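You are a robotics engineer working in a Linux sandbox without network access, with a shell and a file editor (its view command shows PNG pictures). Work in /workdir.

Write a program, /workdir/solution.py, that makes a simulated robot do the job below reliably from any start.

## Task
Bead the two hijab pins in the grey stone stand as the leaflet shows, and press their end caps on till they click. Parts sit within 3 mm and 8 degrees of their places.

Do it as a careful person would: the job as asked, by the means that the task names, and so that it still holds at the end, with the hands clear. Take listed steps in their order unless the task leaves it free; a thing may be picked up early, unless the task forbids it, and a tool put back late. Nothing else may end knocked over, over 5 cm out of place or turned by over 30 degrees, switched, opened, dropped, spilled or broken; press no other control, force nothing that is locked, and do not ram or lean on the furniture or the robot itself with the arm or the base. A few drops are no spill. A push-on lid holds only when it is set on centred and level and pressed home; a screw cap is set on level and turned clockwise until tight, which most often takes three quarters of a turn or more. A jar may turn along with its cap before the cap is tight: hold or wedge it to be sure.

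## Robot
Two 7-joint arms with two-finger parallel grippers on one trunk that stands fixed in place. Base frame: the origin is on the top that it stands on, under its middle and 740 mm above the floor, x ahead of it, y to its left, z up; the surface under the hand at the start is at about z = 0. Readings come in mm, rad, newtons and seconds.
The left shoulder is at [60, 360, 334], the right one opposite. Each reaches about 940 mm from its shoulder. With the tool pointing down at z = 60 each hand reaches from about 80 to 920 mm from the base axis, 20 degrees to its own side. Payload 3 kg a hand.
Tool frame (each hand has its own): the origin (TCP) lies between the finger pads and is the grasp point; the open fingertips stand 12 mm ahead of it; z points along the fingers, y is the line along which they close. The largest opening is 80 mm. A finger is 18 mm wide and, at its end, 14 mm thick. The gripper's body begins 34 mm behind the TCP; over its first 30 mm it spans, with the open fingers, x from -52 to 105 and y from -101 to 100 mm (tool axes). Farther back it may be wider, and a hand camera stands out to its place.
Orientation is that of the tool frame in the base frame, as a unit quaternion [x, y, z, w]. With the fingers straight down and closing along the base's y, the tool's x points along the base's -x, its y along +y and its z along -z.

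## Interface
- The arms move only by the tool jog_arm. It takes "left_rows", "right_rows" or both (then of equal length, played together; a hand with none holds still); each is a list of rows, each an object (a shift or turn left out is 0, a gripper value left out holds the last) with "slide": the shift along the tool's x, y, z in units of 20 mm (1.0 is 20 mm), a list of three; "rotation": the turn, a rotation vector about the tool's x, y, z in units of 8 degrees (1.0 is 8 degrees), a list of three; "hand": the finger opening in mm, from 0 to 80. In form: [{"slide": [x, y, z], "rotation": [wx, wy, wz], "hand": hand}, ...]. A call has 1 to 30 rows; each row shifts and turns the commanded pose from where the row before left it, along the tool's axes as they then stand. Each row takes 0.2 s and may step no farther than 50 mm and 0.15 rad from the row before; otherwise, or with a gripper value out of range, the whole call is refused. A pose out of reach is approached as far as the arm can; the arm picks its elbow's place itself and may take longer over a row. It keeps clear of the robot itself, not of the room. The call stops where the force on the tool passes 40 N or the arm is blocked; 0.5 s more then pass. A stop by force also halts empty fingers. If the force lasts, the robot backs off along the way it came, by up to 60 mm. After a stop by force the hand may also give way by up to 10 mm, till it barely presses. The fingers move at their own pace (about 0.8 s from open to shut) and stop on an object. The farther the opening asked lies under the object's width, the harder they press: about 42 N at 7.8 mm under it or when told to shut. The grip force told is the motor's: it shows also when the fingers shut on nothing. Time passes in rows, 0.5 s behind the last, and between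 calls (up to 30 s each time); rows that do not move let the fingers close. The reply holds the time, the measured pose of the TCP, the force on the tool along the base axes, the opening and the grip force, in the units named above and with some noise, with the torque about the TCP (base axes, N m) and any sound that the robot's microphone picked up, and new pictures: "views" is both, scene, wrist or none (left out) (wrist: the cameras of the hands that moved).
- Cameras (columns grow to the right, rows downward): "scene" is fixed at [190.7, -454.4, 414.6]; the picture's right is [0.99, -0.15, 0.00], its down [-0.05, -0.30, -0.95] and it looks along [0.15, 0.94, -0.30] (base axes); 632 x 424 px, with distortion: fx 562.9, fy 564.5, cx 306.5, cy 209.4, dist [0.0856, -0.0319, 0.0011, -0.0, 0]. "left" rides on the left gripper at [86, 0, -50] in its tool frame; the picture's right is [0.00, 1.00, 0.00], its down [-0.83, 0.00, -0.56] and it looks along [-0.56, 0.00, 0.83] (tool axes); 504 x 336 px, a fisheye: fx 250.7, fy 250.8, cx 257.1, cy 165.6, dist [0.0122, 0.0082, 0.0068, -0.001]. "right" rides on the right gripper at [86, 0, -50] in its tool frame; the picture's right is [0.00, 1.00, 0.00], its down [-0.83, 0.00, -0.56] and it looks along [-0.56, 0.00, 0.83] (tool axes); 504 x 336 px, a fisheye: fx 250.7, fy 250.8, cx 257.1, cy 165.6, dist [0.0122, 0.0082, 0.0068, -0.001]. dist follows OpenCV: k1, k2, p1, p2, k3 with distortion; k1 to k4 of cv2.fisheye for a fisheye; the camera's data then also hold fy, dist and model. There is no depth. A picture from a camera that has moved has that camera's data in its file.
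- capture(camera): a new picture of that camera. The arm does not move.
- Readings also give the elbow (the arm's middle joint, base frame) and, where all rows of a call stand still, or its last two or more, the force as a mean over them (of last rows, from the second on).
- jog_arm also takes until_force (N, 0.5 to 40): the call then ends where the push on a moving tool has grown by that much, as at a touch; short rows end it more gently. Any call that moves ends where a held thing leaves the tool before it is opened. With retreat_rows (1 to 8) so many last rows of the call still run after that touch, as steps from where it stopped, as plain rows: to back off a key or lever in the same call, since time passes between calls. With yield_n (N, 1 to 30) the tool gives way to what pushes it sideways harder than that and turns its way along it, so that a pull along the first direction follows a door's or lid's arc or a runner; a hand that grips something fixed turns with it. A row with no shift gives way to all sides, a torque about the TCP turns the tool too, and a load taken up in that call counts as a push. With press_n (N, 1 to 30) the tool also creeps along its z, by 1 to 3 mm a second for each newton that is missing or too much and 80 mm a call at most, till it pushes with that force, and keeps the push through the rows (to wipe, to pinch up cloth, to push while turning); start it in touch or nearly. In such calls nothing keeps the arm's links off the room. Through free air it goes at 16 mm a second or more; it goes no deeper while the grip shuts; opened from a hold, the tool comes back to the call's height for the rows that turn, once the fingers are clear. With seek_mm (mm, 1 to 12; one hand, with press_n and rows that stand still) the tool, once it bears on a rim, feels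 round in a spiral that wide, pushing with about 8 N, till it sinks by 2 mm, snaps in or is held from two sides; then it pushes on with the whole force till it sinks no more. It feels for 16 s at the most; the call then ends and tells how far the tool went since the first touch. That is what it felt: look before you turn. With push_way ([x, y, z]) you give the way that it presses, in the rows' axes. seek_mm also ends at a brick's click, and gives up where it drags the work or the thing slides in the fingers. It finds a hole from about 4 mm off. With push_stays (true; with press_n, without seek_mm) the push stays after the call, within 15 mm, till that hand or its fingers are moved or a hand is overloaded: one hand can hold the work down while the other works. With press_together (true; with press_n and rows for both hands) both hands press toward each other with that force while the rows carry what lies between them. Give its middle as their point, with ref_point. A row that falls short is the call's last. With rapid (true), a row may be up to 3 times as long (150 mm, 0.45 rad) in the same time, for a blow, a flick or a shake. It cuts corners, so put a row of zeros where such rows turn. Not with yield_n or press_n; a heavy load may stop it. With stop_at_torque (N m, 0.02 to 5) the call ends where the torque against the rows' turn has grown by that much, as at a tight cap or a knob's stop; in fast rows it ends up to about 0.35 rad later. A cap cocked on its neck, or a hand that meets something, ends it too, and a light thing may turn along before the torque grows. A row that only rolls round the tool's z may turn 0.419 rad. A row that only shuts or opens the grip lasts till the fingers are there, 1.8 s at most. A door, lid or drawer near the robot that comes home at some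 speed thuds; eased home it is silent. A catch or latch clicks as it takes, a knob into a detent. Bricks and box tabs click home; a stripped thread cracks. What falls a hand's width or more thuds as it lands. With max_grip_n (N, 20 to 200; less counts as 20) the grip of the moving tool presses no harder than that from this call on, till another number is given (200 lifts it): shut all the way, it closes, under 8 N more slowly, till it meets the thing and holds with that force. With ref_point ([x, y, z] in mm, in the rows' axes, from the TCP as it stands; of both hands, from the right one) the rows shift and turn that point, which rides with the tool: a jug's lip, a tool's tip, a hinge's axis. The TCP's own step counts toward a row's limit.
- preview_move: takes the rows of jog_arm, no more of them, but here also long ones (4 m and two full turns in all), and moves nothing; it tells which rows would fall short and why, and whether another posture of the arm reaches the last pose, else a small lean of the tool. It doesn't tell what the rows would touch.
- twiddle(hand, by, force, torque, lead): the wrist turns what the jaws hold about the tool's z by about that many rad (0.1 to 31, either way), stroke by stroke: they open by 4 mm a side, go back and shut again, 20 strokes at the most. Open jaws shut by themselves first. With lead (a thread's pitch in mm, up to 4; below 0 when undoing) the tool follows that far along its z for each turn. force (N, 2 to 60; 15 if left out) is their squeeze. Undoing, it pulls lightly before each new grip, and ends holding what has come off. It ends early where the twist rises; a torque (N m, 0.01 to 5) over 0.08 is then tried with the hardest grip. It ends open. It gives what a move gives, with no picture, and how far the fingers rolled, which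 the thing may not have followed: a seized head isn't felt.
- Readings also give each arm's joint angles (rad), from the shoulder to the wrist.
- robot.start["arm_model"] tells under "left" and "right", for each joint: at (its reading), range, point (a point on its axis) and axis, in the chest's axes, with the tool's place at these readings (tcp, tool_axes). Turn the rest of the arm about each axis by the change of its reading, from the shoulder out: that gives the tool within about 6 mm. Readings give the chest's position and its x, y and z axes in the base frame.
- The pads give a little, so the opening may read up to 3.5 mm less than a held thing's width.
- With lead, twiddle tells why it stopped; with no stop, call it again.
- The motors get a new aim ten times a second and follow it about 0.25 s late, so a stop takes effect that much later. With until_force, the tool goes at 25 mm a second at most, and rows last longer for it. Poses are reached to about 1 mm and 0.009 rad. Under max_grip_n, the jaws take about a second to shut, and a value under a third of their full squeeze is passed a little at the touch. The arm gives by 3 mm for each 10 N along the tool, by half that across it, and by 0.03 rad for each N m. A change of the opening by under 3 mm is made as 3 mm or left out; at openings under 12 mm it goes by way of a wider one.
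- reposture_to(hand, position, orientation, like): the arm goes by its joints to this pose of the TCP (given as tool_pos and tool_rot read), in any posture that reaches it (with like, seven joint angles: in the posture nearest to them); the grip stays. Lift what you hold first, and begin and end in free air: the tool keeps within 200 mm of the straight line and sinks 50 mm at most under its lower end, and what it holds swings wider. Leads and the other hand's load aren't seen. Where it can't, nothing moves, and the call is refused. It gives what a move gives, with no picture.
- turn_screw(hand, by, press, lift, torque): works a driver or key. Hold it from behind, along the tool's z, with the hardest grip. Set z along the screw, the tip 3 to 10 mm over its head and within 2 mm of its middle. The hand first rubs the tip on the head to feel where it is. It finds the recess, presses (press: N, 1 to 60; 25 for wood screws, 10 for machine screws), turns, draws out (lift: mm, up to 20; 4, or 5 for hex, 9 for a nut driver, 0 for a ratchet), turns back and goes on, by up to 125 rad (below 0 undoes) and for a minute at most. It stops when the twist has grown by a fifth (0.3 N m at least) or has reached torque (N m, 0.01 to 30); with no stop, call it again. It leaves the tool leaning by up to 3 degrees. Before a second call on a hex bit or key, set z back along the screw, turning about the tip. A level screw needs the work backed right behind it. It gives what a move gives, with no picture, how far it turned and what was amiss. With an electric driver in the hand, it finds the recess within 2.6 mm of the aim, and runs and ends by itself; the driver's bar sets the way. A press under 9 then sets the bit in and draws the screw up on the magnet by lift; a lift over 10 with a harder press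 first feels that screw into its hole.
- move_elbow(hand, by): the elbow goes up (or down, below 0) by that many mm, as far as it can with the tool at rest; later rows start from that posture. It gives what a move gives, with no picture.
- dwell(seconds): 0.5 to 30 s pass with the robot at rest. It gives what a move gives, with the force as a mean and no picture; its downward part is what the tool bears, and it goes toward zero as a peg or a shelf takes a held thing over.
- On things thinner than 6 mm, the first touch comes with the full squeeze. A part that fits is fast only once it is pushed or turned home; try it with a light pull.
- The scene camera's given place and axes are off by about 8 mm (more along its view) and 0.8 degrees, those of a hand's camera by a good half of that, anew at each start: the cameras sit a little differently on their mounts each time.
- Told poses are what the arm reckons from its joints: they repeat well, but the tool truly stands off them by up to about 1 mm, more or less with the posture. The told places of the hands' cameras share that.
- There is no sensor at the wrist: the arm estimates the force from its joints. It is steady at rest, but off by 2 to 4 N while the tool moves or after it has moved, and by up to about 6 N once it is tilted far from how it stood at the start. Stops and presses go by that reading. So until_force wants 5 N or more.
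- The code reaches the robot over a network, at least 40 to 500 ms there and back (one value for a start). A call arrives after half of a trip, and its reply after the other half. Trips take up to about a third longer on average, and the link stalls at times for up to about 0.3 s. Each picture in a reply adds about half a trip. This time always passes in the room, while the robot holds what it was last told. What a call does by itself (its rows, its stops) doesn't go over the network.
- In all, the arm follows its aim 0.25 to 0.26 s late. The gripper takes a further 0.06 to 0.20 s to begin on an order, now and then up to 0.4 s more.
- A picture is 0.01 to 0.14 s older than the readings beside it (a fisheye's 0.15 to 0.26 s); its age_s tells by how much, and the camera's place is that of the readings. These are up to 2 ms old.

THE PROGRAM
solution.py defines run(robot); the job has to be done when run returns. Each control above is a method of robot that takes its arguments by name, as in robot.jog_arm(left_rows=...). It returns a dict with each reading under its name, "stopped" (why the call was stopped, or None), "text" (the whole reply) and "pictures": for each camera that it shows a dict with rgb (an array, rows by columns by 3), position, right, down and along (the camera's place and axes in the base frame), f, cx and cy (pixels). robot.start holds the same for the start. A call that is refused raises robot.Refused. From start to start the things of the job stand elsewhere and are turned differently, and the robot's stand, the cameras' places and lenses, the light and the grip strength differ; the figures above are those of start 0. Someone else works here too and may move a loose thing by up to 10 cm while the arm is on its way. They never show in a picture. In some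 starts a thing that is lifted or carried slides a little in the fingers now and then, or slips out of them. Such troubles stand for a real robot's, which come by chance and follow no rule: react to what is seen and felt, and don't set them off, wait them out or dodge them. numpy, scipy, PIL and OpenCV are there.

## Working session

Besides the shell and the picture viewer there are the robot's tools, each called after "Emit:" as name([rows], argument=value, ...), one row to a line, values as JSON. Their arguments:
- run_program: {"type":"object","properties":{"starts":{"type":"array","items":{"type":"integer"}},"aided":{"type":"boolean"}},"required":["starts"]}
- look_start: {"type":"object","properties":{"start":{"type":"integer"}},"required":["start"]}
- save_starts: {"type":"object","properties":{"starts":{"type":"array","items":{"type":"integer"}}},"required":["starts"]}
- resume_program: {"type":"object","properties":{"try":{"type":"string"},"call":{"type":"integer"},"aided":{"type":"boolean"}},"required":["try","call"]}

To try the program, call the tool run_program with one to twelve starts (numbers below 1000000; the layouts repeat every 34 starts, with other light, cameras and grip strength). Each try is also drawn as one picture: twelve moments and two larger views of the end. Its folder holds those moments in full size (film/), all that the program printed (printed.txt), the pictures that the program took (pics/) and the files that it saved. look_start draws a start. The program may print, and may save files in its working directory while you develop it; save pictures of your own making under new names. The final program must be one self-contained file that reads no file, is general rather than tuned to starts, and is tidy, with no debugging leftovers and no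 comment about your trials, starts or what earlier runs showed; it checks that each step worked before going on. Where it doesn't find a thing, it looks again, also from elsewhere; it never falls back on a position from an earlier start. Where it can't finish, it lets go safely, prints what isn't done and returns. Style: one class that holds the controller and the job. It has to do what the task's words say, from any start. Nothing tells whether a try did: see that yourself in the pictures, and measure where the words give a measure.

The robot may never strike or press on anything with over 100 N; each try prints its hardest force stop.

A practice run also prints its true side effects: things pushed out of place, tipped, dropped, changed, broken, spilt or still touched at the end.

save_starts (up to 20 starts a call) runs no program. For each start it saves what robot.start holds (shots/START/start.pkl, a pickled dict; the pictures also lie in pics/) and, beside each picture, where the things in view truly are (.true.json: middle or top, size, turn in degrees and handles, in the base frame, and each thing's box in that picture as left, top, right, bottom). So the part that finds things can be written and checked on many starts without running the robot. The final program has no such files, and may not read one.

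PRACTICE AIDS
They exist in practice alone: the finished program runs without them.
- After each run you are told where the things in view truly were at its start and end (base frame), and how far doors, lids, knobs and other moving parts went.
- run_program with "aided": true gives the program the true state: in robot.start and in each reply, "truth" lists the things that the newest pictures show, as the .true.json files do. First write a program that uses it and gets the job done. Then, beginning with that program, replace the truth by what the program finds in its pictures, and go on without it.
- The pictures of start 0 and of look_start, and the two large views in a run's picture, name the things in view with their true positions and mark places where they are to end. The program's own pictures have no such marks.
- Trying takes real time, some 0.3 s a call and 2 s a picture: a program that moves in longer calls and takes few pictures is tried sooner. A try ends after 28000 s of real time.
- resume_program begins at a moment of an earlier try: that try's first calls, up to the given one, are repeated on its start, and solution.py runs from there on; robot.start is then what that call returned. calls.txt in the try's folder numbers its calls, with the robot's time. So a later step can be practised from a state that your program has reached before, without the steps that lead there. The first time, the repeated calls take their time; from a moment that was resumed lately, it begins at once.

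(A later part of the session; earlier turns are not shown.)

```bash
cd /workdir; cat src/a_head.py src/f_job.py
```

```text
"""Bead two hijab pins in the stone stand and press their end caps on.

Lengths are in mm and in the base frame. A hand's stance is a heading (the bearing
from the fingers to its camera) and a tilt (camera side raised), both in degrees.
"""
from itertools import product
from types import SimpleNamespace

import cv2
import numpy as np
from scipy.ndimage import gaussian_filter1d, maximum_filter
from scipy.optimize import least_squares, linear_sum_assignment
from scipy.spatial.distance import cdist
from scipy.spatial.transform import Rotation

# The leaflet's steps: both pins, the beads layer by layer, both caps.
STEPS = [("pin", "gold", "gold"), ("pin", "silver", "silver"),
         ("bead", "green", "gold"), ("bead", "blue", "silver"),
         ("bead", "white", "gold"), ("bead", "pink", "silver"),
         ("bead", "red", "gold"), ("bead", "black", "silver"),
         ("bead", "white", "gold"),
         ("cap", "gold", "gold"), ("cap", "silver", "silver")]

# Sizes. A pin's place is the foot of its collar, between its blunt tip and its point.
# A profile lists (radius, height) about a part's middle.
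PIN_TIP, PIN_POINT = {"gold": 57.0, "silver": 47.0}, -47.0
COLLAR_HEIGHT, PIN_RADIUS = 9.0, 1.3
# How far a pin can slide down between the fingers and still be held.
PIN_SLIDE = 25.0
HEIGHT = {"bead": 10.0, "cap": 14.0}
PROFILE = {
    "bead": np.array([(4.4, 5), (6, 4.6), (6.9, 3.2), (7.2, 1), (7.2, -1), (6.9, -3.2), (6, -4.6), (4.4, -5)]),
    "cap": np.array([(0, 7), (2.3, 6.55), (4.2, 5.25), (5.5, 3.3), (6, 1), (6.3, -3), (6.2, -6.3), (5.2, -7.2)]),
    "collar": np.array([(2.8, 4.7), (4.9, 4), (5.6, 2), (5.6, -2), (4.9, -4), (2.8, -4.7)])}
BORE_RADIUS = 2.1
# What a fit gains or loses for each rad that it leans: a bore hardly shows from the side, a dome fits any way.
HANDICAP = {"bead": 0.038, "cap": -0.016}
TILTS = (-29, -22, -10, 0, 10, 20, 27, 33, 39, 45, 52)
GRIP = {"pin": (0.4, 4.3), "bead": (11.5, 16.5), "cap": (8.5, 13.0)}
STAND = dict(size=(110, 55, 52), pitch=56, ring=11, hue=(0.04, 0.01))
BLOCK = dict(size=(100, 60, 50), pitch=48, ring=10, hue=(0.36, 0.56))
BOARD = dict(size=(220, 115, 5), ring=0)
ROLL_RADIUS, ROLL_HEIGHT, ROLL_PITCH = 24.0, 92.0, 80.0
LEAFLET_WIDTH, LEAFLET_DEPTH, LEAFLET_SLOPE = 420.0, 193.0, 65.0
WALL_GAP = 19.0

# Colours are brightness, red minus green and yellow minus blue; a hue is the last two over the first.
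OPPONENT = np.array([[1 / 3, 1 / 3, 1 / 3], [1.2, -1.2, 0], [0.6, 0.6, -1.2]])
TABLE_RGB, TABLE_HUE = (1.15, 1.0, 0.87), (0.18, 0.24)
# How each part looks: log brightness against its surroundings, hue, unevenness.
LOOKS = {"green": (-0.32, -0.60, 0.11, 0.11), "white": (0.53, 0.08, 0.12, 0.07), "red": (-0.27, 1.12, 0.55, 0.10),
         "blue": (-0.19, -0.19, -0.71, 0.09), "pink": (0.29, 0.50, 0.18, 0.09), "black": (-0.77, 0.10, 0.10, 0.13),
         "gold": (-0.35, 0.51, 1.06, 0.34), "silver": (-0.02, 0.11, 0.14, 0.32)}
# The way in which a pin's thin shaft differs from what is behind it.
SHEEN = {"gold": np.array([0.2, 0.2, 1]), "silver": np.array([1, 0, -0.6])}

# The arms. The left one mirrors the right one, and the wrists are never bent back past straight.
# Links and hand are spheres (x, y, z, radius).
HANDS = ("left", "right")
OTHER = {"left": "right", "right": "left"}
SHOULDER = {"left": np.array([60, 360, 334.0]), "right": np.array([60, -360, 334.0])}
SIGN = {"left": np.array([-1, 1, -1, 1, -1, 1, -1]), "right": np.ones(7)}
LOW = np.array([-2.862, -1.728, -2.862, 0.105, -2.862, 0.1, -3.648])
HIGH = np.array([2.862, 1.728, 2.862, 3.037, 2.862, 3.124, 2.077])
UPPER_ARM, FOREARM, WRIST = np.array([82.5, 0, 316]), np.array([-82.5, 0, 384]), np.array([-88, 0, 207.0])
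LINKS = [
    np.r_[np.linspace((0, 0, -334, 76), (0, 0, -190, 58), 5), np.linspace((0, 0, -150, 57), (0, 0, -40, 57), 3),
          [(-50, 0, -300, 80), (-80, 0, -300, 70)]],
    np.r_[np.linspace((0, -72, 0, 58), (0, 72, 0, 58), 4), [(0, -35, -60, 57)]],
    np.r_[np.linspace((0, 0, 80, 60), (0, 0, 230, 58), 4), [(40, 25, 275, 58)],
          np.linspace((82.5, -55, 316, 57), (82.5, 55, 316, 57), 3)],
    np.r_[[(-40, -25, 45, 58)], np.linspace((-82.5, 0, 100, 58), (-82.5, 0, 170, 58), 3)],
    np.r_[np.linspace((0, 35, -175, 45), (0, 78, -110, 32), 3), [(0, 88, -65, 32), (0, 88, -30, 38)],
          np.linspace((0, -5, 0, 48), (0, 82, 0, 48), 4)],
    np.r_[[(-45, 0, 0, 46)], np.linspace((-88, 0, -40, 44), (-88, 0, 65, 46), 4)]]
PALM = np.array(
    [(0, y, z, 25) for y in np.linspace(-79, 79, 7) for z in (-58, -88)]
    + [(x, y, -38, 5) for x in (-18, 18) for y in np.linspace(-97, 97, 11)]
    + [(-48, y, z, 5) for y in (-15, 15) for z in (-48, -82)]
    + [(x, y, z, 0) for x, z in ((106, -41), (116, -58), (116, -86)) for y in (-16, 16)]
    + [(-32, 0, -63, 21), (40, 0, -72, 20), (68, 0, -68, 20), (91, 0, -69, 23), (0, 0, -130, 47), (0, 0, -162, 47)]
    + [(0, y, -138, 26) for y in (-72, -45, 45, 72)])
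FINGER = np.array([(x, y, 12, 0) for x in (-9, 9) for y in (0, 7, 14)]
                  + [(x, 7, z, 7) for x in (-3, 3) for z in (4, -4)] + [(0, 14, -14, 13), (0, 15, -27, 14)])
# The robot will not bring an arm into these spheres round its mast and its two bases.
KEEP_OUT = np.array([(-45, 0, z, 92 if z < 150 else 72) for z in range(0, 800, 50)]
                    + [(60, y, z, 101 if z < 150 else 75)
                       for y in (-360, 360) for z in (60, 85, 115, 140, 200, 240, 280)])
PARK = {"left": ((330, 385, 520), 185, 20), "right": ((330, -170, 360), 215, 25)}
# Where the hands look over the table from: (x, y, z) and heading, the cameras facing down.
LOOKOUTS = {"left": [((290, 400, 240), 195), ((440, 410, 230), 215), ((550, 370, 240), 165),
                     ((540, 170, 240), 190), ((390, 190, 230), 135), ((230, 170, 230), 150)],
            "right": [((300, 40, 230), 215), ((470, 30, 230), 265), ((450, 220, 230), 200), ((260, 230, 230), 255)]}
# The offsets, ahead and sideways, at which a hole is felt for.
SPIRAL = np.array([(0, 0), (1, 0), (-1, 0), (0, 1), (0, -1), (0.9, 0.9), (-0.9, -0.9), (0.9, -0.9), (-0.9, 0.9),
                   (2, 0), (-2, 0), (0, 0), (1.9, 0.9), (-1.9, -0.9), (1.9, -0.9), (-1.9, 0.9), (3, 0), (-3, 0)])
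ESCAPES = np.array([(0, 0, 190), (110, 0, 110), (0, -110, 110.0)])
CAMERA_POS, CAMERA_AXIS = np.array([86, 0, -50.0]), np.array([-0.56, 0, 0.83])
OPEN, WIDE = 24.0, 78.0
UP = np.array([0, 0, 1.0])


def unit(v):
    return v / (np.linalg.norm(v, axis=-1, keepdims=True) + 1e-9)


def flat(v):
    return v * np.array([1, 1, 0])


def circle(n):
    angle = np.arange(n) * 2 * np.pi / n
    return np.stack([np.cos(angle), np.sin(angle)], -1)


def turn(axis, angle):
    """Rotation matrices about y or z, for any array of angles in rad."""
    i, j = (2, 0) if axis == "y" else (0, 1)
    out = np.tile(np.eye(3), np.shape(angle) + (1, 1))
    out[..., i, i] = out[..., j, j] = np.cos(angle)
    out[..., j, i], out[..., i, j] = np.sin(angle), -np.sin(angle)
    return out


def stance(heading, tilt):
    return turn("z", np.radians(heading + 180)) @ turn("y", np.radians(tilt)) @ np.diag([-1.0, 1, -1])


def solid(centre, half, rot=np.eye(3), radius=0.0, weight=1.0):
    """A box whose upright edges are rounded outward by radius; weight scales distances to it."""
    return np.r_[centre, half, np.ravel(rot), radius, weight]


TABLE = solid((400, 0, -50), (2000, 2000, 50), weight=12)


class Setback(RuntimeError):
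    """A step did not work out and has to be tried afresh."""


class Refusal(Setback):
    """The robot would not make a move."""


class PinBeader:
    """The two arms, what they have seen of the table, and the job."""

    def __init__(self, robot):
        self.robot, self.state = robot, robot.start
        self.mount = {hand: np.zeros(6) for hand in HANDS}
        self.gain = {hand: np.ones(3) for hand in HANDS}
        self.marks, self.barred, self.tuned = [], [], set()
        self.room = [TABLE, solid((500, 0, 0), (350, 2000, 130)), solid((0, 1045, 0), (2000, 500, 2000))]
        self.stand = self.block = self.board = self.held = None
        self.surveys, self.clicked = 0, False
        self.parts = [SimpleNamespace(name=f"{colour} {kind}", kind=kind, colour=colour, metal=metal, done=False,
                                      pos=None, axis=UP, last_seen=None, box="block" if kind == "pin" else None)
                      for kind, colour, metal in STEPS]
        self.pins = {part.metal: part for part in self.parts if part.kind == "pin"}

    # ------------------------------------------------------------------ handling

    def grasp(self, part, plan, point):
        """Come down on a point, close on the part, make sure of it and lift it."""
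        hand, target = plan.hand, point - plan.rot @ plan.hold
        try:
            self.jog(hand, target + plan.rise * plan.way, plan.rot)
            self.fingers(hand, max(plan.gaps))
            self.jog(hand, target + 14 * plan.way, plan.rot)
            self.settle(hand, target + 14 * plan.way, plan.rot, 0.8)
            if self.jog(hand, target, plan.rot, 3, touch=7) and self.pose(hand)[0][2] > target[2] + 1.5:
                raise Setback(f"the fingers met something over the {part.name}")
            self.fingers(hand, 0)
            if not GRIP[part.kind][0] < self.gap(hand) < GRIP[part.kind][1]:
                if part.kind == "bead" and abs(self.gap(hand) - HEIGHT["bead"]) < 1.5:
                    part.axis = plan.rot[:, 1]
                raise Setback(f"the fingers did not close rightly on the {part.name}")
        except Setback:
            self.barred.append(plan)
            self.fingers(hand, max(plan.gaps))
            if part.kind == "pin":
                self.lose(part, point)
            self.jog(hand, self.pose(hand)[0] + 30 * plan.way, plan.rot, 15, slack=30)
            raise
        pos, rot = self.pose(hand)
        self.held = SimpleNamespace(part=part, hand=hand, gap=self.gap(hand), tilt=plan.tilt,
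                                    pos=(part.pos - pos) @ rot * (1, 0, 1), axis=part.axis @ rot)
        part.box = None
        self.jog(hand, pos + plan.rise * plan.way, plan.rot, 15)

    def release(self, plan):
        """Let go and rise to the top of the approach."""
        self.held = None
        self.fingers(plan.hand, OPEN)
        pos, rot = self.pose(plan.hand)
        self.jog(plan.hand, flat(pos) + (plan.tcp[2] + plan.rise) * UP, rot, 15, slack=12)

    def pick(self, part, plan):
        """Pick up a bead or cap; False if a close look calls for a new plan."""
        self.tune(plan.hand)
        self.hover(plan)
        axis = part.axis
        if not self.inspect(part, self.two_looks(plan)):
            part.pos = None
            return False
        shift = part.pos - plan.point
        room = self.hand_room(self.gripper(*plan.gaps), plan.tcp + shift, plan.rot, self.obstacles([part]))
        if np.linalg.norm(shift) > 3.5 or abs(part.axis @ axis) < 0.93 or room + plan.leeway < -1:
            return False
        self.grasp(part, plan, part.pos)
        return True

    def pick_plan(self, part, hand, tilt, sweep=0, depth=5.2, **options):
        """How a hand would take a bead or cap. With sweep, it lies that far off centre and one finger brings it in."""
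        hold = self.pinch(tilt, min(self.underside(part.kind, part.axis) - 1.3, depth), sweep != 0) + (0, sweep, 0)
        gaps = np.linspace(15, 2 * abs(sweep) + 19, 3) if sweep else (OPEN,)
        return self.approach(hand, part.pos, tilt, hold, 50 if sweep else 42, gaps, [part], slant=sweep != 0, **options)

    def fitting_plan(self, part, hand, tilt):
        """How a hand would bring a bead or cap down its pin."""
        pin = self.pins[part.metal]
        tip = PIN_TIP[pin.colour]
        height = max(self.stack(pin) + HEIGHT[part.kind] / 2, tip - 22)
        hold = self.pinch(tilt, min(HEIGHT[part.kind] / 2 - 1.3, 5.2))
        return self.snug_approach(hand, pin.pos + height * UP, tilt, hold, tip + 36 - height,
                                  without=[p for p in self.parts if p.metal == part.metal and (p.done or p is part)])

    def stack(self, pin):
        """How far over the stand a pin's collar and beads reach."""
        beads = [part for part in self.parts if part.kind == "bead" and part.done and part.metal == pin.metal]
        return COLLAR_HEIGHT + len(beads) * HEIGHT["bead"]

    def free_spots(self, part):
        """Open places on the table, the roomiest first."""
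        spots = self.grid(0, 30)[8:18, 6:20].reshape(-1, 3)
        solids = self.obstacles([part])[1:]
        solids[:, 16] = np.where(solids[:, 5] < 10, 2.5, 1)
        taken = [solid(flat(s), (0, 0, 99), radius=150) for s in SHOULDER.values()]
        taken += [solid(box.pos - box.aside, (0, 0, 50), radius=60) for box in (self.stand, self.block)
                  if np.linalg.norm(box.aside) > 10]
        room = self.clearance(np.c_[spots, 0 * spots[:, 0]][:, None], np.r_[solids, taken])
        order = np.argsort(np.linalg.norm(spots - (370, 250, 0), axis=1) / 8 - np.minimum(room, 110))
        return [spots[k] for k in order if room[k] > 35]

    def set_down_plan(self, part, hand, tilt, hold, axis, fittings=()):
        """Where to put a part down so that one of the fitting hands can take it from there."""
        corners = stance(0, tilt)[2] @ (FINGER[:6, :3] - hold).T
        height = max(self.underside(part.kind, axis), 1.2 - corners.min())
        for spot in self.free_spots(part)[:12:2]:
            plan = self.approach(hand, spot + height * UP, tilt, hold, 42, without=[part])
            if plan and (not fittings or any(self.approach(f.hand, spot + 5 * UP, f.tilt, self.pinch(f.tilt, 3.7), 42,
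                                                           without=[part]) for f in fittings[:3])):
                return plan
        return None

    def set_down(self, plan):
        part = self.held.part
        self.hover(plan)
        self.jog(plan.hand, plan.tcp + 12 * UP, plan.rot)
        self.jog(plan.hand, plan.tcp, plan.rot, 2, touch=6)
        part.pos, part.axis = self.resting(part, plan.point, UP), UP
        part.last_seen = part.pos
        self.release(plan)

    def put_aside(self, tip_by=0):
        """Put down the bead or cap in hand. Tipped half way over, a bead falls flat however it was held."""
        held = self.held
        tilt = max(held.tilt - tip_by, -25)
        plan = self.set_down_plan(held.part, held.hand, tilt, held.pos, stance(0, tilt) @ held.axis)
        if plan is None:
            raise Setback(f"there is no room to put the {held.part.name} down")
        self.set_down(plan)

    def relay_plan(self, part, fittings):
        """How to take a part, if need be in a tight way, and where to stand it up; None if no hand gets at it."""
        headings = np.arange(0, 360, 5)
        lean = np.degrees(np.arctan2(part.axis[1], part.axis[0]))
        square = headings[abs((headings - lean + 90) % 180 - 90) < 18] if part.axis[2] < 0.95 else headings[::2]
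        sweeps = (-30.5, -15, 15, 30.5)
< truncated lines 280-385 >
..., 1.5, -1.5)):
                shift = reach * turn("z", angle) @ away
                slide = needed > least and self.slide_plan(name, shift)
                if slide and (left := leeway(name, shift)) < needed:
                    needed, best = left, (name, slide, shift)
        if best:
            self.slide(*best)
            plan = planner()
        if plan is None:
            self.barred.clear()
            raise Setback(f"no hand can get at the {part.name}")
        return plan

    def put_back(self):
        """Return the stand or the block to its place if it was slid aside."""
        for name in ("stand", "block"):
            box = getattr(self, name)
            if box and np.linalg.norm(box.aside) > 10 and (plan := self.slide_plan(name, -box.aside)):
                self.slide(name, plan, -box.aside)

    def fetch(self, part):
        """Get a bead or cap, upright, into a hand that can fit it."""
        for _ in range(10):
            if part.pos is None:
                self.hunt(part)
            fittings = [plan for way in product(HANDS, (15, 25, 35, 45)) if (plan := self.fitting_plan(part, *way))]
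            if not fittings:
                self.barred.clear()
                raise Setback(f"no hand can get at the {part.metal} pin")
            for plan in fittings:
                plan.cost += abs(plan.tilt - 30) / 25 + 0.5 * (plan.hand not in self.tuned)
            fittings.sort(key=lambda plan: plan.cost)
            best = None
            for fitting in fittings if part.axis[2] > 0.95 else ():
                if fitting.cost < (best.cost if best else fittings[0].cost + 1.5):
                    pick = self.pick_plan(part, fitting.hand, fitting.tilt)
                    if pick and (best is None or pick.cost + fitting.cost < best.cost):
                        pick.cost += fitting.cost
                        best = pick
            if best is None:
                self.relay(part, fittings)
            elif self.pick(part, best):
                return
        raise Setback(f"the {part.name} could not be picked up")

    # ------------------------------------------------------------------ the job

    def lower_onto(self, plan, mouth, target, pitch, depth):
        """Lower the held part until its mouth (tool frame) is depth below a target, feeling round if it is stopped."""
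        hand, rot = plan.hand, plan.rot
        across = np.array([unit(flat(rot[:, 0])), rot[:, 1]])
        aims = [target + pitch * offset @ across for offset in SPIRAL]
        touch = (target - rot @ mouth)[2]
        brim, tried, self.clicked = touch, [], False
        while aims:
            aim = aims.pop(0)
            over = flat(aim - rot @ mouth)
            self.jog(hand, over + self.pose(hand)[0][2] * UP, rot)
            if not self.jog(hand, over + (brim + 3) * UP, rot, 5, touch=7):
                for _ in range(5):
                    pos, now = self.pose(hand)
                    miss = flat(aim - pos - now @ mouth)
                    if np.linalg.norm(miss) < 0.3 * pitch:
                        break
                    self.jog(hand, pos + 0.6 * miss, now)
                self.jog(hand, flat(self.pose(hand)[0]) + (touch - depth) * UP, self.pose(hand)[1], 2, touch=5)
            reached = self.pose(hand)[0][2]
            brim = max(brim, reached)
            if self.clicked or reached < brim - 0.55 * depth:
                return
            if tried and min(tried)[0] < brim - 0.55 * depth:
                aims.insert(0, tried.pop(tried.index(min(tried)))[2])
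            else:
                tried.append((reached, len(aims), aim))
            self.jog(hand, flat(self.pose(hand)[0]) + (brim + 4) * UP, rot)
        self.jog(hand, self.pose(hand)[0] + 15 * UP, rot)
        raise Setback(f"the {self.held.part.name} did not go on")

    @staticmethod
    def pin_grip(pin):
        """How far above the foot of its collar a pin is held."""
        return PIN_TIP[pin.colour] - 19

    def pin_plan(self, pin, hand, tilt, box, hold=0 * UP):
        """How a hand would draw a pin from its ring in a box, or put it there."""
        point = self.seat(box, pin.metal) + self.pin_grip(pin) * UP
        return self.snug_approach(hand, point, tilt, hold, 19 - PIN_POINT + PIN_SLIDE, without=[pin])

    def draw_pin(self, pin):
        """Take a pin out of the block with a hand that can also put it into the stand."""
        best = None
        for tilt, hand in product((25, 15, 35, 0, 45, -15, 60), HANDS):
            cost = abs(tilt - 25) / 25 + 0.5 * (hand not in self.tuned) + (tilt > 45)
            take = (best is None or cost < best.cost) and self.pin_plan(pin, hand, tilt, self.block)
            put = take and self.pin_plan(pin, hand, tilt, self.stand)
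            if put and (best is None or cost + take.cost + put.cost < best.cost):
                take.cost += cost + put.cost
                best = take
        if best is None:
            self.barred.clear()
            raise Setback(f"no hand can move the {pin.name}")
        self.tune(best.hand)
        self.hover(best)
        pin.pos = self.measure_seat("block", pin.metal, best, self.two_looks(best))
        self.grasp(pin, best, pin.pos + self.pin_grip(pin) * UP)

    @staticmethod
    def upright_tilt(axis):
        """The hand's tilt at which a direction in the tool's frame points up."""
        return np.degrees(np.arctan2(axis[0], -axis[2]))

    def lying_plans(self, pin, grips, skews, leeway=0):
        """The ways of taking a lying pin by its shaft, at given heights on it and given angles to it."""
        yaw = np.degrees(np.arctan2(pin.axis[1], pin.axis[0]))
        for hand, tilt, grip, ahead in product(HANDS, TILTS, grips, (yaw, yaw + 180)):
            plan = self.approach(hand, pin.pos + grip * pin.axis, tilt, self.pinch(tilt, 4.2), 42, (OPEN + 8,), [pin],
                                 headings=ahead + np.array(skews), leeway=leeway)
            if plan:
                plan.axis, plan.grip = unit(pin.axis @ plan.rot * (1, 0, 1)), grip
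                yield plan

    def righting_plan(self, pin):
        """How a hand would take a lying pin so as to hold it upright over a ring afterwards, or None."""
        for plan in sorted(self.lying_plans(pin, [self.pin_grip(pin)], [0]), key=lambda plan: plan.cost):
            tilt = self.upright_tilt(plan.axis)
            if -46 < tilt < 70 and any(self.pin_plan(pin, plan.hand, tilt, box, plan.hold)
                                       for box in (self.stand, self.block)):
                return plan
        return None

    def loosening_plan(self, pin):
        """How a hand would get hold of a lying pin in any way at all, or None."""
        for skews, leeway in (([0], 0), (range(-45, 46, 15), 0), (range(-45, 46, 15), 2)):
            plans = list(self.lying_plans(pin, (20, PIN_TIP[pin.colour] - 12, -14, -32), skews, leeway))
            if plans:
                return min(plans, key=lambda plan: plan.cost + abs(plan.grip) / 30 + abs(plan.tilt - 15) / 30)
        return None

    def lift_pin(self, pin):
        """Take up a lying pin, after first laying it in a better place if need be."""
        righting = self.righting_plan(pin)
        plan = righting or self.make_way(lambda: self.loosening_plan(pin), pin)
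        self.hover(plan)
        self.grasp(pin, plan, plan.point)
        held = self.held
        held.axis = plan.axis
        held.pos, held.tilt = plan.hold - plan.grip * held.axis, self.upright_tilt(held.axis)
        if not righting:
            self.lay_pin(pin)
            raise Setback(f"the {pin.name} has to be taken another way")

    def lay_pin(self, pin):
        """Lay the pin in hand on the open table, as level as the hand allows and pointing a way that suits."""
        held = self.held
        tilt = min(range(TILTS[0], TILTS[-1] + 1), key=lambda t: abs(stance(0, t)[2] @ held.axis))
        lowest = np.r_[FINGER[:6, :3], held.pos + np.outer((PIN_POINT, PIN_TIP[pin.colour]), held.axis)] - held.pos
        height = max(1.2 - (lowest @ stance(0, tilt)[2]).min(), PROFILE["collar"][:, 0].max())
        for spot, heading in product(self.free_spots(pin)[:12:3], (180, 225, 135, 270, 90, 315, 45, 0)):
            plan = self.approach(held.hand, spot + height * UP, tilt, held.pos, 50, without=[pin], headings=[heading])
            pin.pos, pin.axis = spot + 5.6 * UP, unit(flat(stance(heading, tilt) @ held.axis))
            if plan and self.righting_plan(pin):
                self.hover(plan)
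                self.jog(held.hand, plan.tcp, plan.rot, 4, touch=5)
                self.lose(pin, spot)
                return self.release(plan)
        raise Setback(f"there is no room to lay the {pin.name} down")

    def plant_pin(self, pin, name):
        """Put the pin in hand into its ring in the stand or the block; False if the hand cannot get there."""
        held, box = self.held, getattr(self, name)
        hand = held.hand
        plan = self.pin_plan(pin, hand, held.tilt, box, held.pos + self.pin_grip(pin) * held.axis)
        if plan is None:
            return False
        self.hover(plan)
        seat = self.measure_seat(name, pin.metal, plan, self.two_looks(plan))
        try:
            self.lower_onto(plan, held.pos + PIN_POINT * held.axis, seat, 2.6, 12)
        except Setback:
            if self.held:
                self.lay_pin(pin)
            raise
        pos, rot = self.pose(hand)
        home = pos[2] + seat[2] - (pos + rot @ held.pos)[2]
        if not self.jog(hand, flat(pos) + (home + 6) * UP, rot, 5, touch=9):
            self.jog(hand, flat(self.pose(hand)[0]) + (home - 2) * UP, rot, 1.5, touch=5)
        pin.pos, pin.axis, pin.box = self.seat(box, pin.metal), UP, name
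        self.release(plan)
        return True

    def seat_pin(self, pin):
        """Move a pin from the block, or from wherever it has fallen, to its seat in the stand."""
        if pin.pos is None:
            self.hunt_pin(pin)
        if pin.box == "block":
            self.draw_pin(pin)
        elif pin.box is None and self.held is None:
            self.lift_pin(pin)
        if self.held and not self.plant_pin(pin, "stand"):
            if not self.plant_pin(pin, "block"):
                self.lay_pin(pin)
            raise Setback(f"the {pin.name} has to be taken another way")
        self.verify(pin)

    def fit_part(self, part):
        """Thread a bead onto its pin, or press a cap onto it."""
        if part.box != "stand":
            if self.held is None:
                self.fetch(part)
            plan = self.fitting_plan(part, self.held.hand, self.held.tilt)
            if plan is None:
                self.put_aside()
                raise Setback(f"the {part.name} has to be taken another way")
            self.thread(part, plan)
        self.verify(part)

    def thread(self, part, plan):
        """Bring the part in hand down over its pin's tip, press it home if it is a cap, and let go of it there."""
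        pin, hand = self.pins[part.metal], plan.hand
        self.hover(plan)
        views = self.two_looks(plan)
        tip = self.measure_seat("stand", part.metal, plan, views) + PIN_TIP[pin.colour] * UP
        centre = self.in_hand(views)
        try:
            self.lower_onto(plan, centre - self.held.axis * HEIGHT[part.kind] / 2, tip, 1.4, 7)
            if part.kind == "cap":
                self.press_cap(hand)
        except Setback:
            self.barred.append(plan)
            if self.held:
                self.rise(hand)
                self.put_aside(45 if part.kind == "bead" else 0)
            raise
        height = pin.pos[2] + self.stack(pin) + HEIGHT["bead"] / 2 if part.kind == "bead" else tip[2]
        self.held, part.pos, part.axis, part.box = None, flat(pin.pos) + height * UP, UP, "stand"
        try:
            if part.kind == "bead":
                pos, rot = self.pose(hand)
                self.jog(hand, flat(pos) + (plan.point - rot @ centre + UP)[2] * UP, rot, 4, touch=8)
        finally:
            self.release(plan)

    def verify(self, part):
        """Make sure by sight that a part is in its place on the stand, from other sides too if it seems not to be."""
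        hands = self.hands_by_nearness(part.pos)
        seen = self.shows(part, [self.look(hands[0])]) or self.is_there(part, self.look_at(part.pos, 190, hands, 3))
        if not seen:
            self.lose(part, part.pos)
            raise Setback(f"the {part.name} is not on the stand")
        part.done = True

    def press_cap(self, hand):
        """Press the held cap straight down, ever harder, until it is heard to go home."""
        for force in (10, 15, 20, 26):
            if not self.clicked:
                down = -UP @ self.pose(hand)[1]
                self.command("jog_arm", **{f"{hand}_rows": [{}] * 8}, press_n=force, push_way=down.tolist())
        if not self.clicked:
            raise Setback(f"the {self.held.part.name} did not click")

    def rise(self, hand):
        """Lift a hand out of the work."""
        pos, rot = self.pose(hand)
        if pos[2] < 150 and self.can_shift(hand, 45 * UP):
            self.jog(hand, pos + 45 * UP, rot, 10, touch=15, slack=30)

    def attempt(self, step, *arguments, tries=14):
        """Carry out a step, starting it afresh whenever it goes wrong; tells whether it got done."""
        for earlier in range(tries):
            try:
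                for hand in HANDS if earlier else ():
                    self.rise(hand)
                step(*arguments)
                return True
            except Exception as trouble:
                print(f"Setback: {trouble}.")
        return False

    def work(self):
        """Take the leaflet's steps in their order, for as long as they can be done."""
        if not self.attempt(self.survey, tries=6):
            return
        for part in self.parts:
            if part.kind != "pin":
                self.attempt(self.bring_out, part, tries=4)
        for part in self.parts:
            if not self.attempt(self.seat_pin if part.kind == "pin" else self.fit_part, part):
                return

    def let_go(self):
        """Put down whatever is still in hand."""
        if self.held is None:
            return
        part = self.held.part
        if part.kind != "pin":
            self.put_aside()
        elif not self.plant_pin(part, "block"):
            self.lay_pin(part)

    def park(self, hand):
        self.rise(hand)
        self.swing(hand, self.parked(hand))

    def run(self):
        self.work()
        self.attempt(self.let_go, tries=3)
        self.attempt(self.put_back, tries=4)
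        for hand in HANDS:
            self.attempt(self.park, hand, tries=3)
        left = [part.name + (f" on the {part.metal} pin" if part.kind == "bead" else "")
                for part in self.parts if not part.done]
        print("Not done: " + ", ".join(left) + "." if left else "Both pins are beaded and capped.")


def run(robot):
    PinBeader(robot).run()
```

```bash
cd /workdir; sed -n 112,232p src/f_job.py
```

```text
        self.set_down(plan)

    def relay_plan(self, part, fittings):
        """How to take a part, if need be in a tight way, and where to stand it up; None if no hand gets at it."""
        headings = np.arange(0, 360, 5)
        lean = np.degrees(np.arctan2(part.axis[1], part.axis[0]))
        square = headings[abs((headings - lean + 90) % 180 - 90) < 18] if part.axis[2] < 0.95 else headings[::2]
        sweeps = (-30.5, -15, 15, 30.5)
        for offsets, options in (((0,), dict(headings=square)), ((0,), dict(headings=square, depth=3)),
                                 ((0,), dict(headings=headings, leeway=2)), (sweeps, dict(headings=headings)),
                                 (sweeps, dict(headings=headings, leeway=2)),
                                 ((0, *sweeps), dict(headings=headings, leeway=5))):
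            picks = []
            for hand, tilt, sweep in product(HANDS, TILTS, offsets):
                plan = self.pick_plan(part, hand, tilt, sweep, **options)
                if plan:
                    held = part.axis @ plan.rot
                    plan.later = min(range(-20, 51, 5), key=lambda t: abs(t - 20) / 4000 - (stance(0, t) @ held)[2])
                    plan.axis = stance(0, plan.later) @ held
                    plan.cost += 12 * (1 - plan.axis[2]) + abs(tilt - 20) / 50
                    picks.append(plan)
            for plan in sorted(picks, key=lambda plan: plan.cost):
                plan.put = self.set_down_plan(part, plan.hand, plan.later, plan.hold * (1, 0, 1), plan.axis, fittings)
                if plan.put:
                    return plan
        return None

    def relay(self, part, fittings):
        """Carry a part that lies askew, or out of the fitting hand's reach, to an open place and stand it up."""
        plan = self.make_way(lambda: self.relay_plan(part, fittings), part)
        if self.pick(part, plan):
            self.held.tilt = plan.later
            self.set_down(plan.put)
            self.put_back()

    def tightness(self, part, box):
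        """How much of the margins it takes to get at a part while the pins stand in a given box."""
        places = [pin.pos for pin in self.pins.values()]
        for pin in self.pins.values():
            pin.pos = self.seat(box, pin.metal)
        plan = self.relay_plan(part, ())
        for pin, place in zip(self.pins.values(), places):
            pin.pos = place
        return plan.leeway if plan else np.inf

    def bring_out(self, part):
        """Move a bead or cap into the open early if the pins would shut it in once they are in the stand."""
        if self.held:
            self.put_aside()
        for _ in range(3):
            if part.pos is not None and np.linalg.norm(part.pos - self.stand.pos) < 200:
                later = self.tightness(part, self.stand)
                if later and self.tightness(part, self.block) < later:
                    self.relay(part, ())

    def slide_plan(self, name, shift):
        """How a hand would take the stand or the block across its width and slide it over the table, or None."""
        box = getattr(self, name)
        solids = self.obstacles([box, *(part for part in self.parts if part.box == name)])
        rot, half = turn("z", box.yaw), np.array(box.size) / 2
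        foot = np.clip(np.c_[70 * circle(40), np.zeros(40)], -half, half) @ rot.T + box.pos
        swept = np.concatenate([np.c_[foot + shift * k / 10 + 3 * UP, np.full(40, k / 4)] for k in range(1, 11)])
        if min(self.clearance(swept, solids[1:]), self.apart(swept, KEEP_OUT)) < 0:
            return None
        plans = []
        for hand, tilt, end in product(HANDS, (0, 25, -25, 38, 45, -45, 60), (0, -1, 1)):
            point = box.pos + rot @ (end * (half[0] - 12), 0, box.size[2] - (7 if end else 14))
            plan = self.approach(hand, point, tilt, 0 * UP, 40, (WIDE,), slant=True,
                                 headings=np.degrees(box.yaw) + np.array([0, 180]))
            if plan:
                path = self.follow(hand, plan.below, shift)
                path = np.r_[path, self.follow(hand, path[-1], plan.rise * plan.way)]
                room = self.arm_clearance(hand, path, self.gripper(WIDE), solids, self.parked(OTHER[hand]))
                if room.min() > 2 and self.within_limits(path):
                    plan.cost += self.strain(path).max() + 0.5 * abs(end)
                    plans.append(plan)
        return min(plans, key=lambda plan: plan.cost, default=None)

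    def slide(self, name, plan, shift):
        """Slide the stand or the block gently over the table."""
        hand, box = plan.hand, getattr(self, name)
        self.hover(plan)
        try:
            self.fingers(hand, WIDE)
            met = self.jog(hand, plan.tcp, plan.rot, 5, touch=7)
            if not met:
                self.fingers(hand, 0)
            if met or abs(self.gap(hand) - box.size[1]) > 5:
                self.barred.append(plan)
                raise Setback(f"the fingers did not close rightly on the {name}")
            start = self.pose(hand)[0]
            try:
                self.jog(hand, start + shift + 4 * UP, plan.rot, 5, touch=32)
            finally:
                box.marks = {}
                self.shift_box(name, flat(self.pose(hand)[0] - start))
        finally:
            self.fingers(hand, WIDE)
            self.jog(hand, self.pose(hand)[0] + plan.rise * plan.way, plan.rot, 15, slack=30)

    def make_way(self, planner, part):
        """What a planner finds for getting at a part, after sliding the block or the stand aside if that helps."""
        def leeway(name, shift):
            self.shift_box(name, shift)
            found = planner()
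            self.shift_box(name, -shift)
            return found.leeway if found else np.inf

        plan = planner()
        needed, best = plan.leeway if plan else np.inf, None
        for name in ("block", "stand") if needed > 2 else ():
            away = unit(flat(getattr(self, name).pos - part.pos))
            least = leeway(name, 5000 * away)
            for reach, angle in product((50, 80, 115, 150), (0, 0.5, -0.5, 1, -1, 1.5, -1.5)):
                shift = reach * turn("z", angle) @ away
                slide = needed > least and self.slide_plan(name, shift)
                if slide and (left := leeway(name, shift)) < needed:
                    needed, best = left, (name, slide, shift)
        if best:
            self.slide(*best)
            plan = planner()
```

```bash
cd /workdir; cat src/e_know.py
```

```text
    # ------------------------------------------------------------------ knowing where things are

    def overview(self):
        """Pictures of the whole table from both hands, from new places each time."""
        turn_no, views = self.surveys % 5, []
        self.surveys += 1
        for hand, lookouts in LOOKOUTS.items():
            for pos, heading in lookouts:
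                pos = np.array(pos) + (-45 * (turn_no % 2), 25 * (turn_no % 3), 15 * (turn_no // 2))
                headings = heading + np.arange(-20, 21, 10) - 25 * turn_no
                if plan := self.approach(hand, pos, 30, 0 * UP, 1, headings=headings):
                    self.hover(plan)
                    views.append(self.look(hand))
        return views

    def survey(self):
        """Look over the whole table and take stock."""
        views = self.overview()
        first = self.block is None
        if first:
            self.balance(views)
        hits = self.patches(views)
        if first:
            for reach in (13, 6):
                self.marks = [mark for mark in self.gather(hits, views, 7, reach) if len(mark.sightings) > 3]
                self.calibrate()
            self.marks = []
            self.find_room(views)
            self.board = self.find_box(BOARD, views)
        self.locate("stand", STAND, views)
        self.locate("block", BLOCK, views)
        self.identify(hits, views)
        self.calibrate()

    @staticmethod
    def nearest(views, point, count):
        return sorted(views, key=lambda view: np.linalg.norm(view.pos - point))[:count]

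    def patches(self, views):
        return [hit for view in views for hit in self.discs(view, 7, 7, 1.6, True)]

    def locate(self, name, shape, views):
        """Find the stand or the block, or notice that it has been moved."""
        old, box = getattr(self, name), self.find_box(shape, views)
        if old is not None and (box is None or box.score < 0.75 * old.score or np.linalg.norm(box.pos - old.pos) < 3):
            return
        if box is None:
            raise Setback(f"the {name} is not in sight")
        if old is not None:
            box.yaw += np.pi * (np.cos(box.yaw - old.yaw) < 0)
            box.aside = old.aside
        setattr(self, name, box)
        self.shift_box(name, 0 * UP)

    def shift_box(self, name, shift):
        """Note that the stand or the block is shifted, and its pins and what is on them with it."""
        box = getattr(self, name)
        box.pos, box.aside = box.pos + shift, box.aside + shift
        for part in self.parts:
            if part.box == name:
                part.pos = self.seat(box, part.metal) + (0 if part.kind == "pin" else part.pos[2] - box.size[2]) * UP

    def note_rings(self, box, views):
        """Add a box's rings, as these views show them, to the marks that calibrate the cameras."""
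        for metal in PIN_TIP:
            centre = self.seat(box, metal)
            if metal not in box.marks:
                box.marks[metal] = SimpleNamespace(pos=centre, height=box.size[2], doubt=0.3, blur=0.3, sightings=[])
                self.marks.append(box.marks[metal])
            for view in views:
                if self.sees(view, centre + 12 * self.fan(UP, 4), 400).all():
                    found, score = self.search(lambda p: self.rim(view, p, box.ring), centre, (5, 5, 0))
                    if score > 0.33:
                        box.marks[metal].sightings.append(self.sighting(view, found))

    def tune(self, hand):
        """Before a hand's first fine work, calibrate its camera close up on the boxes' rings."""
        if hand in self.tuned:
            return
        for box in (self.stand, self.block):
            self.note_rings(box, self.look_at(box.pos + box.size[2] * UP, 175, [hand], 2))
        self.calibrate()
        self.tuned.add(hand)

    def unlikeness(self, part, look):
        expected = np.array(LOOKS[part.colour])
        hue = 0.07 + 0.13 * np.hypot(*expected[1:3])
        return (((look - expected) / (0.25, hue, hue, 0.11)) ** 2).sum()

    def identify(self, hits, views):
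        """Match the patches seen on the table to the loose beads and caps."""
        bases = [solid(flat(shoulder), (0, 0, 99), radius=78) for shoulder in SHOULDER.values()]
        solids = np.r_[self.obstacles([part for part in self.parts if part.kind != "pin"])[1:], bases]
        found = []
        for mark in self.gather(hits, views, 7, 6):
            if self.clearance(np.r_[mark.pos[:2], 14, 0][None], solids) < 4:
                continue
            near = self.nearest([view for view, _ in mark.sightings], mark.pos, 4)
            fits = {kind: self.search(lambda p: sum(self.part_score(v, kind, p, UP + 0 * p) for v in near) / len(near),
                                      mark.pos, (3, 3, 4), 5, 96) for kind in HEIGHT}
            pos, score = max(fits.values(), key=lambda fit: fit[1])
            found.append(SimpleNamespace(fits=fits, pos=pos, score=score, views=near, look=self.colour(near, pos, 4.6)))
        found = [a for a in found if not any(b.score > a.score and np.linalg.norm(a.pos - b.pos) < 11 for b in found)]
        loose = [p for p in self.parts if p.kind != "pin" and not p.done and not (self.held and self.held.part is p)]
        cost = np.full((len(loose), len(found) + len(loose)), 14.0)
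        for i, part in enumerate(loose):
            known = part.pos is not None
            for j, patch in enumerate(found):
                owners = [p for p in loose if p.pos is not None and np.linalg.norm(patch.pos - p.pos) < 8]
                cost[i, j] = self.unlikeness(part, patch.look) + 80 * max(0.36 - patch.score, 0)
                if any(owner is part for owner in owners):
                    cost[i, j] = min(cost[i, j], 12) - 6
                else:
                    cost[i, j] += 3 * known + 6 * len(owners)
            if known and sum(self.sees(view, part.pos, 400) for view in views) < 2:
                cost[i, len(found):] = 1
        for i, j in zip(*linear_sum_assignment(cost)):
            part = loose[i]
            if j < len(found):
                pos = found[j].fits[part.kind][0]
                if part.pos is None or np.linalg.norm(pos - part.pos) > 5:
                    part.pos, part.axis = self.resting(part, pos, UP), UP
                    part.last_seen = part.pos
                    self.note_part(part, found[j].views)
            elif cost[i, j] > 1:
                part.pos = None

    def note_part(self, part, views):
        """Add a part that stands on the table or the board to the calibration marks."""
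        mark = SimpleNamespace(pos=part.pos, height=part.pos[2], doubt=1.0, blur=0.5, sightings=[])
        for view in views:
            found, _ = self.search(lambda p: self.part_score(view, part.kind, p, UP + 0 * p),
                                   part.pos, (3, 3, 0), 5, 96)
            mark.sightings.append(self.sighting(view, found))
        self.marks.append(mark)

    def beyond_board(self, point):
        """How far a point lies outside the bead board's outline."""
        if self.board is None:
            return np.inf
        return (abs((point - self.board.pos) @ turn("z", self.board.yaw))[:2] - np.array(self.board.size[:2]) / 2).max()

    def level(self, point):
        """The height on which a part at this point rests: the board's, unless there is room for it beside that."""
        return float(BOARD["size"][2] * (self.beyond_board(point) < 3.2))

    @staticmethod
    def underside(kind, axis):
        """How far a bead or cap reaches below its middle."""
        return (PROFILE[kind] @ (np.hypot(*axis[:2]), -axis[2])).max()

    def resting(self, part, pos, axis):
        """A measured place, with the height that the part must have there unless it is propped up."""
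        lowest = self.underside(part.kind, axis)
        if 0.2 < abs(axis[2]) < 0.97:
            return flat(pos) + max(pos[2], lowest) * UP
        return flat(pos) + (self.level(pos) + lowest) * UP

    def fit_pose(self, kind, views, near, lean, reach):
        """The best fit of a bead or cap that leans by a given angle, whichever way."""
        def axes(p):
            return turn("z", p[..., 3]) @ (np.sin(lean), 0, np.cos(lean))

        def score(p):
            return sum(self.part_score(view, kind, p[:, :3], axes(p), strict=True) for view in views) / len(views)

        best, clarity = self.search(score, np.r_[near, 0], (reach, reach, 2, np.pi), 10)
        return SimpleNamespace(pos=best[:3], axis=axes(best), clarity=clarity, lean=lean)

    def inspect(self, part, views):
        """Measure a loose bead or cap close up: upright, on its side or propped on the board. False if it has gone."""
        views = [view for view in views if self.sees(view, part.pos)] or views
        upright = self.fit_pose(part.kind, views, part.pos, 0, 6)
        fits = [upright, self.fit_pose(part.kind, views, upright.pos, np.pi / 2, 3)]
        if abs(self.beyond_board(upright.pos) - 3) < 7:
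            fits.append(self.fit_pose(part.kind, views, upright.pos, 0.6, 3))
        believed = np.arccos(np.clip(part.axis[2], -1, 1))
        best = max(fits, key=lambda fit: fit.clarity + HANDICAP[part.kind] * fit.lean - 0.01 * abs(fit.lean - believed))
        if best.clarity < 0.17 or self.unlikeness(part, self.colour(views, best.pos, 4.6)) > 25:
            return False
        part.pos, part.axis = self.resting(part, best.pos, best.axis), best.axis
        if best is upright:
            part.pos = self.search(lambda p: sum(self.part_score(view, part.kind, p, UP + 0 * p, strict=True)
                                                 for view in views), part.pos, (2, 2, 0))[0]
        part.last_seen = part.pos
        return True

    @staticmethod
    def lose(part, near):
        """Note that a part is not where it was thought to be."""
        part.last_seen, part.pos, part.box = flat(near), None, None

    def fit_pin(self, pin, views, collar, axis):
        """The best fit of a free pin, either way round, near a place for its collar and a direction."""
        def axes(p):
            return turn("z", p[..., 3]) @ turn("y", p[..., 4]) @ UP

        def score(p):
            sunk = np.maximum(45 * abs(np.cos(p[:, 4])) - p[:, 2], 0)
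            feet = p[:, :3] - COLLAR_HEIGHT / 2 * axes(p)
            return np.mean([self.pin_score(view, pin, feet, axes(p)) for view in views], 0) - 0.05 * sunk

        best = np.r_[collar, np.arctan2(axis[1], axis[0]), np.arccos(axis[2])]
        for span in ((5, 5, 7, 0.1, 0.15), (1.5, 1.5, 3, 0.03, 0.06)):
            fits = [self.search(score, best + (0, 0, 0, 0, flip), span) for flip in (0, np.pi)]
            best, clarity = max(fits, key=lambda fit: fit[1])
        return SimpleNamespace(collar=best[:3], axis=axes(best), clarity=clarity)

    def pin_guesses(self, pin, views):
        """Where a pin seems to lie level, or to lean with one end on the table; the likeliest place first."""
        hits = [hit for view in views for hit in self.discs(view, 20, 6, 1.4, False)]
        starts = []
        for mark in (mark for z in range(6, 62, 5) for mark in self.gather(hits, views, z, 5)):
            near = self.nearest([view for view in views if self.sees(view, mark.pos)], mark.pos, 3)
            if near and self.clearance(np.r_[mark.pos, 0][None], self.room) > 0:
                ways = np.concatenate([unit(np.c_[40 * circle(120), np.full(120, z)]) for z in (0, mark.height - 3)])
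                ridges = [self.ridges(view, pin, mark.pos + 0 * ways, ways, np.r_[-40:-7:4, 8:41:4]) for view in near]
                score = np.tanh(np.nan_to_num(ridges) / 0.1).mean(0).reshape(len(ways), 2, -1).mean(2).min(1)
                starts.append((score.max(), near, mark.pos, ways[score.argmax()]))
        fits = [self.fit_pin(pin, *start[1:]) for start in sorted(starts, key=lambda start: -start[0])[:12]]
        fits.sort(key=lambda fit: -fit.clarity)
        return [fit for k, fit in enumerate(fits)
                if fit.clarity > 0.35 and all(np.linalg.norm(fit.collar - other.collar) > 15 for other in fits[:k])]

    def inspect_pin(self, pin, guess, hands):
        """Measure a lying pin close up; False if it is not there."""
        views = self.look_at(guess.collar, 185, hands, 3)
        if not views or (fit := self.fit_pin(pin, views, guess.collar, guess.axis)).clarity < 0.5:
            return False
        levels = np.array([self.level(fit.collar), STAND["size"][2], BLOCK["size"][2]]) + PROFILE["collar"][:, 0].max()
        over = fit.collar[2] - min(levels, key=lambda z: abs(z - fit.collar[2]))
        if abs(fit.axis[2]) < 0.16 and over < 5:
            fit.collar, fit.axis = fit.collar - over * UP, unit(flat(fit.axis))
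        pin.pos, pin.axis = fit.collar - COLLAR_HEIGHT / 2 * fit.axis, fit.axis
        return True

    def hunt_pin(self, pin):
        """Find a pin again: in one of its rings, lying round where it was last seen, or anywhere on the table."""
        hands = self.hands_by_nearness(pin.last_seen)
        for name in ("block", "stand"):
            pin.pos, pin.axis, pin.box = self.seat(getattr(self, name), pin.metal), UP, name
            if np.linalg.norm(flat(pin.pos) - pin.last_seen) < 40 or self.surveys > 1:
                if self.is_there(pin, self.look_at(pin.pos, 190, hands, 3)):
                    return
        self.lose(pin, pin.last_seen)
        for wide in (False, True, True):
            views = self.overview() if wide else self.look_at(pin.last_seen, 290, hands, 4)
            if any(self.inspect_pin(pin, guess, hands) for guess in self.pin_guesses(pin, views)[:3]):
                return
        raise Setback(f"the {pin.name} is not to be found")

    def hunt(self, part):
        """Find a bead or cap again: round where it was last seen, then all over the table."""
        if part.last_seen is not None:
            views = self.look_at(flat(part.last_seen), 290, self.hands_by_nearness(part.last_seen), 3)
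            self.identify(self.patches(views), views)
        for _ in range(2):
            if part.pos is None:
                self.survey()
        if part.pos is None:
            raise Setback(f"the {part.name} is not to be found")

    def measure_seat(self, name, metal, plan, views):
        """A pin's ring on the stand or the block, as these views show it; a box that has gone is sought again."""
        box = getattr(self, name)
        pos, yaw, score = self.fit_box(box, views, 4)
        if score < 0.5 * box.score:
            self.barred.append(plan)
            self.survey()
            raise Setback(f"the {name} did not show where it was")
        return self.seat(SimpleNamespace(**{**vars(box), "pos": pos, "yaw": yaw}), metal)

    def tip_score(self, pin, views, seat):
        """How clearly the upper end of a pin shows that stands in a seat."""
        depths, angles = np.linspace(PIN_RADIUS, 25, 6), np.radians([-60, -30, 0, 30, 60])[:, None]

        def score(view, tips):
            sight = unit(tips - self.camera(view)[0])
            side = unit(np.cross(sight, UP))[:, None]
            over = np.cross(side, sight[:, None]) * np.cos(angles) + side * np.sin(angles)
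            normals = np.concatenate([side.repeat(6, 1), -side.repeat(6, 1), over], 1)
            axis = tips[:, None] - np.r_[depths, depths, [PIN_RADIUS] * 5][:, None] * UP
            return self.edges(view, axis + PIN_RADIUS * normals, normals).mean(1)

        return self.search(lambda p: np.mean([score(view, p) for view in views], 0),
                           seat + PIN_TIP[pin.colour] * UP, (1.5, 1.5, 0))[1]

    def shows(self, part, views):
        """Whether a pin fills its seat, or its topmost thing looks more like a given part than like the one before."""
        if part.kind == "pin":
            ring = getattr(self, part.box).ring
            seat, _ = self.search(lambda p: sum(self.rim(v, p, ring) for v in views), part.pos, (3, 3, 0), 5, 96)
            filled = self.colour(views, seat, 2)[0] - self.colour(views, seat, 8.5)[0] > -0.8
            return filled and self.tip_score(part, views, seat) > 0.25
        before = [p for p in self.parts if p.done and p.metal == part.metal][-1]
        pos, _ = self.search(lambda p: sum(self.part_score(v, part.kind, p, UP + 0 * p, strict=True) for v in views),
                             part.pos, (2, 2, 0), 5, 96)
        look = self.colour(views, pos, 4.6)
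        return self.unlikeness(part, look) < self.unlikeness(before, look)

    def is_there(self, part, views):
        """Whether at least half of some views show a part in its place."""
        return 2 * sum(self.shows(part, [view]) for view in views) >= max(len(views), 1)

    def in_hand(self, views):
        """Where the held bead or cap is in the tool's frame: between where it was taken and where it shows."""
        held = self.held
        pos, rot = self.pose(held.hand)
        across = np.array([unit(flat(rot[:, 0])), rot[:, 1]])

        def score(offsets):
            centres = pos + rot @ held.pos + offsets @ across
            return sum(self.part_score(view, held.part.kind, centres + view.pos - views[-1].pos,
                                       rot @ held.axis + 0 * centres, rot[:, 1], True) for view in views)

        return held.pos + 0.6 * np.clip(self.search(score, np.zeros(2), (5, 1.5))[0], -5, 5) @ across @ rot
```

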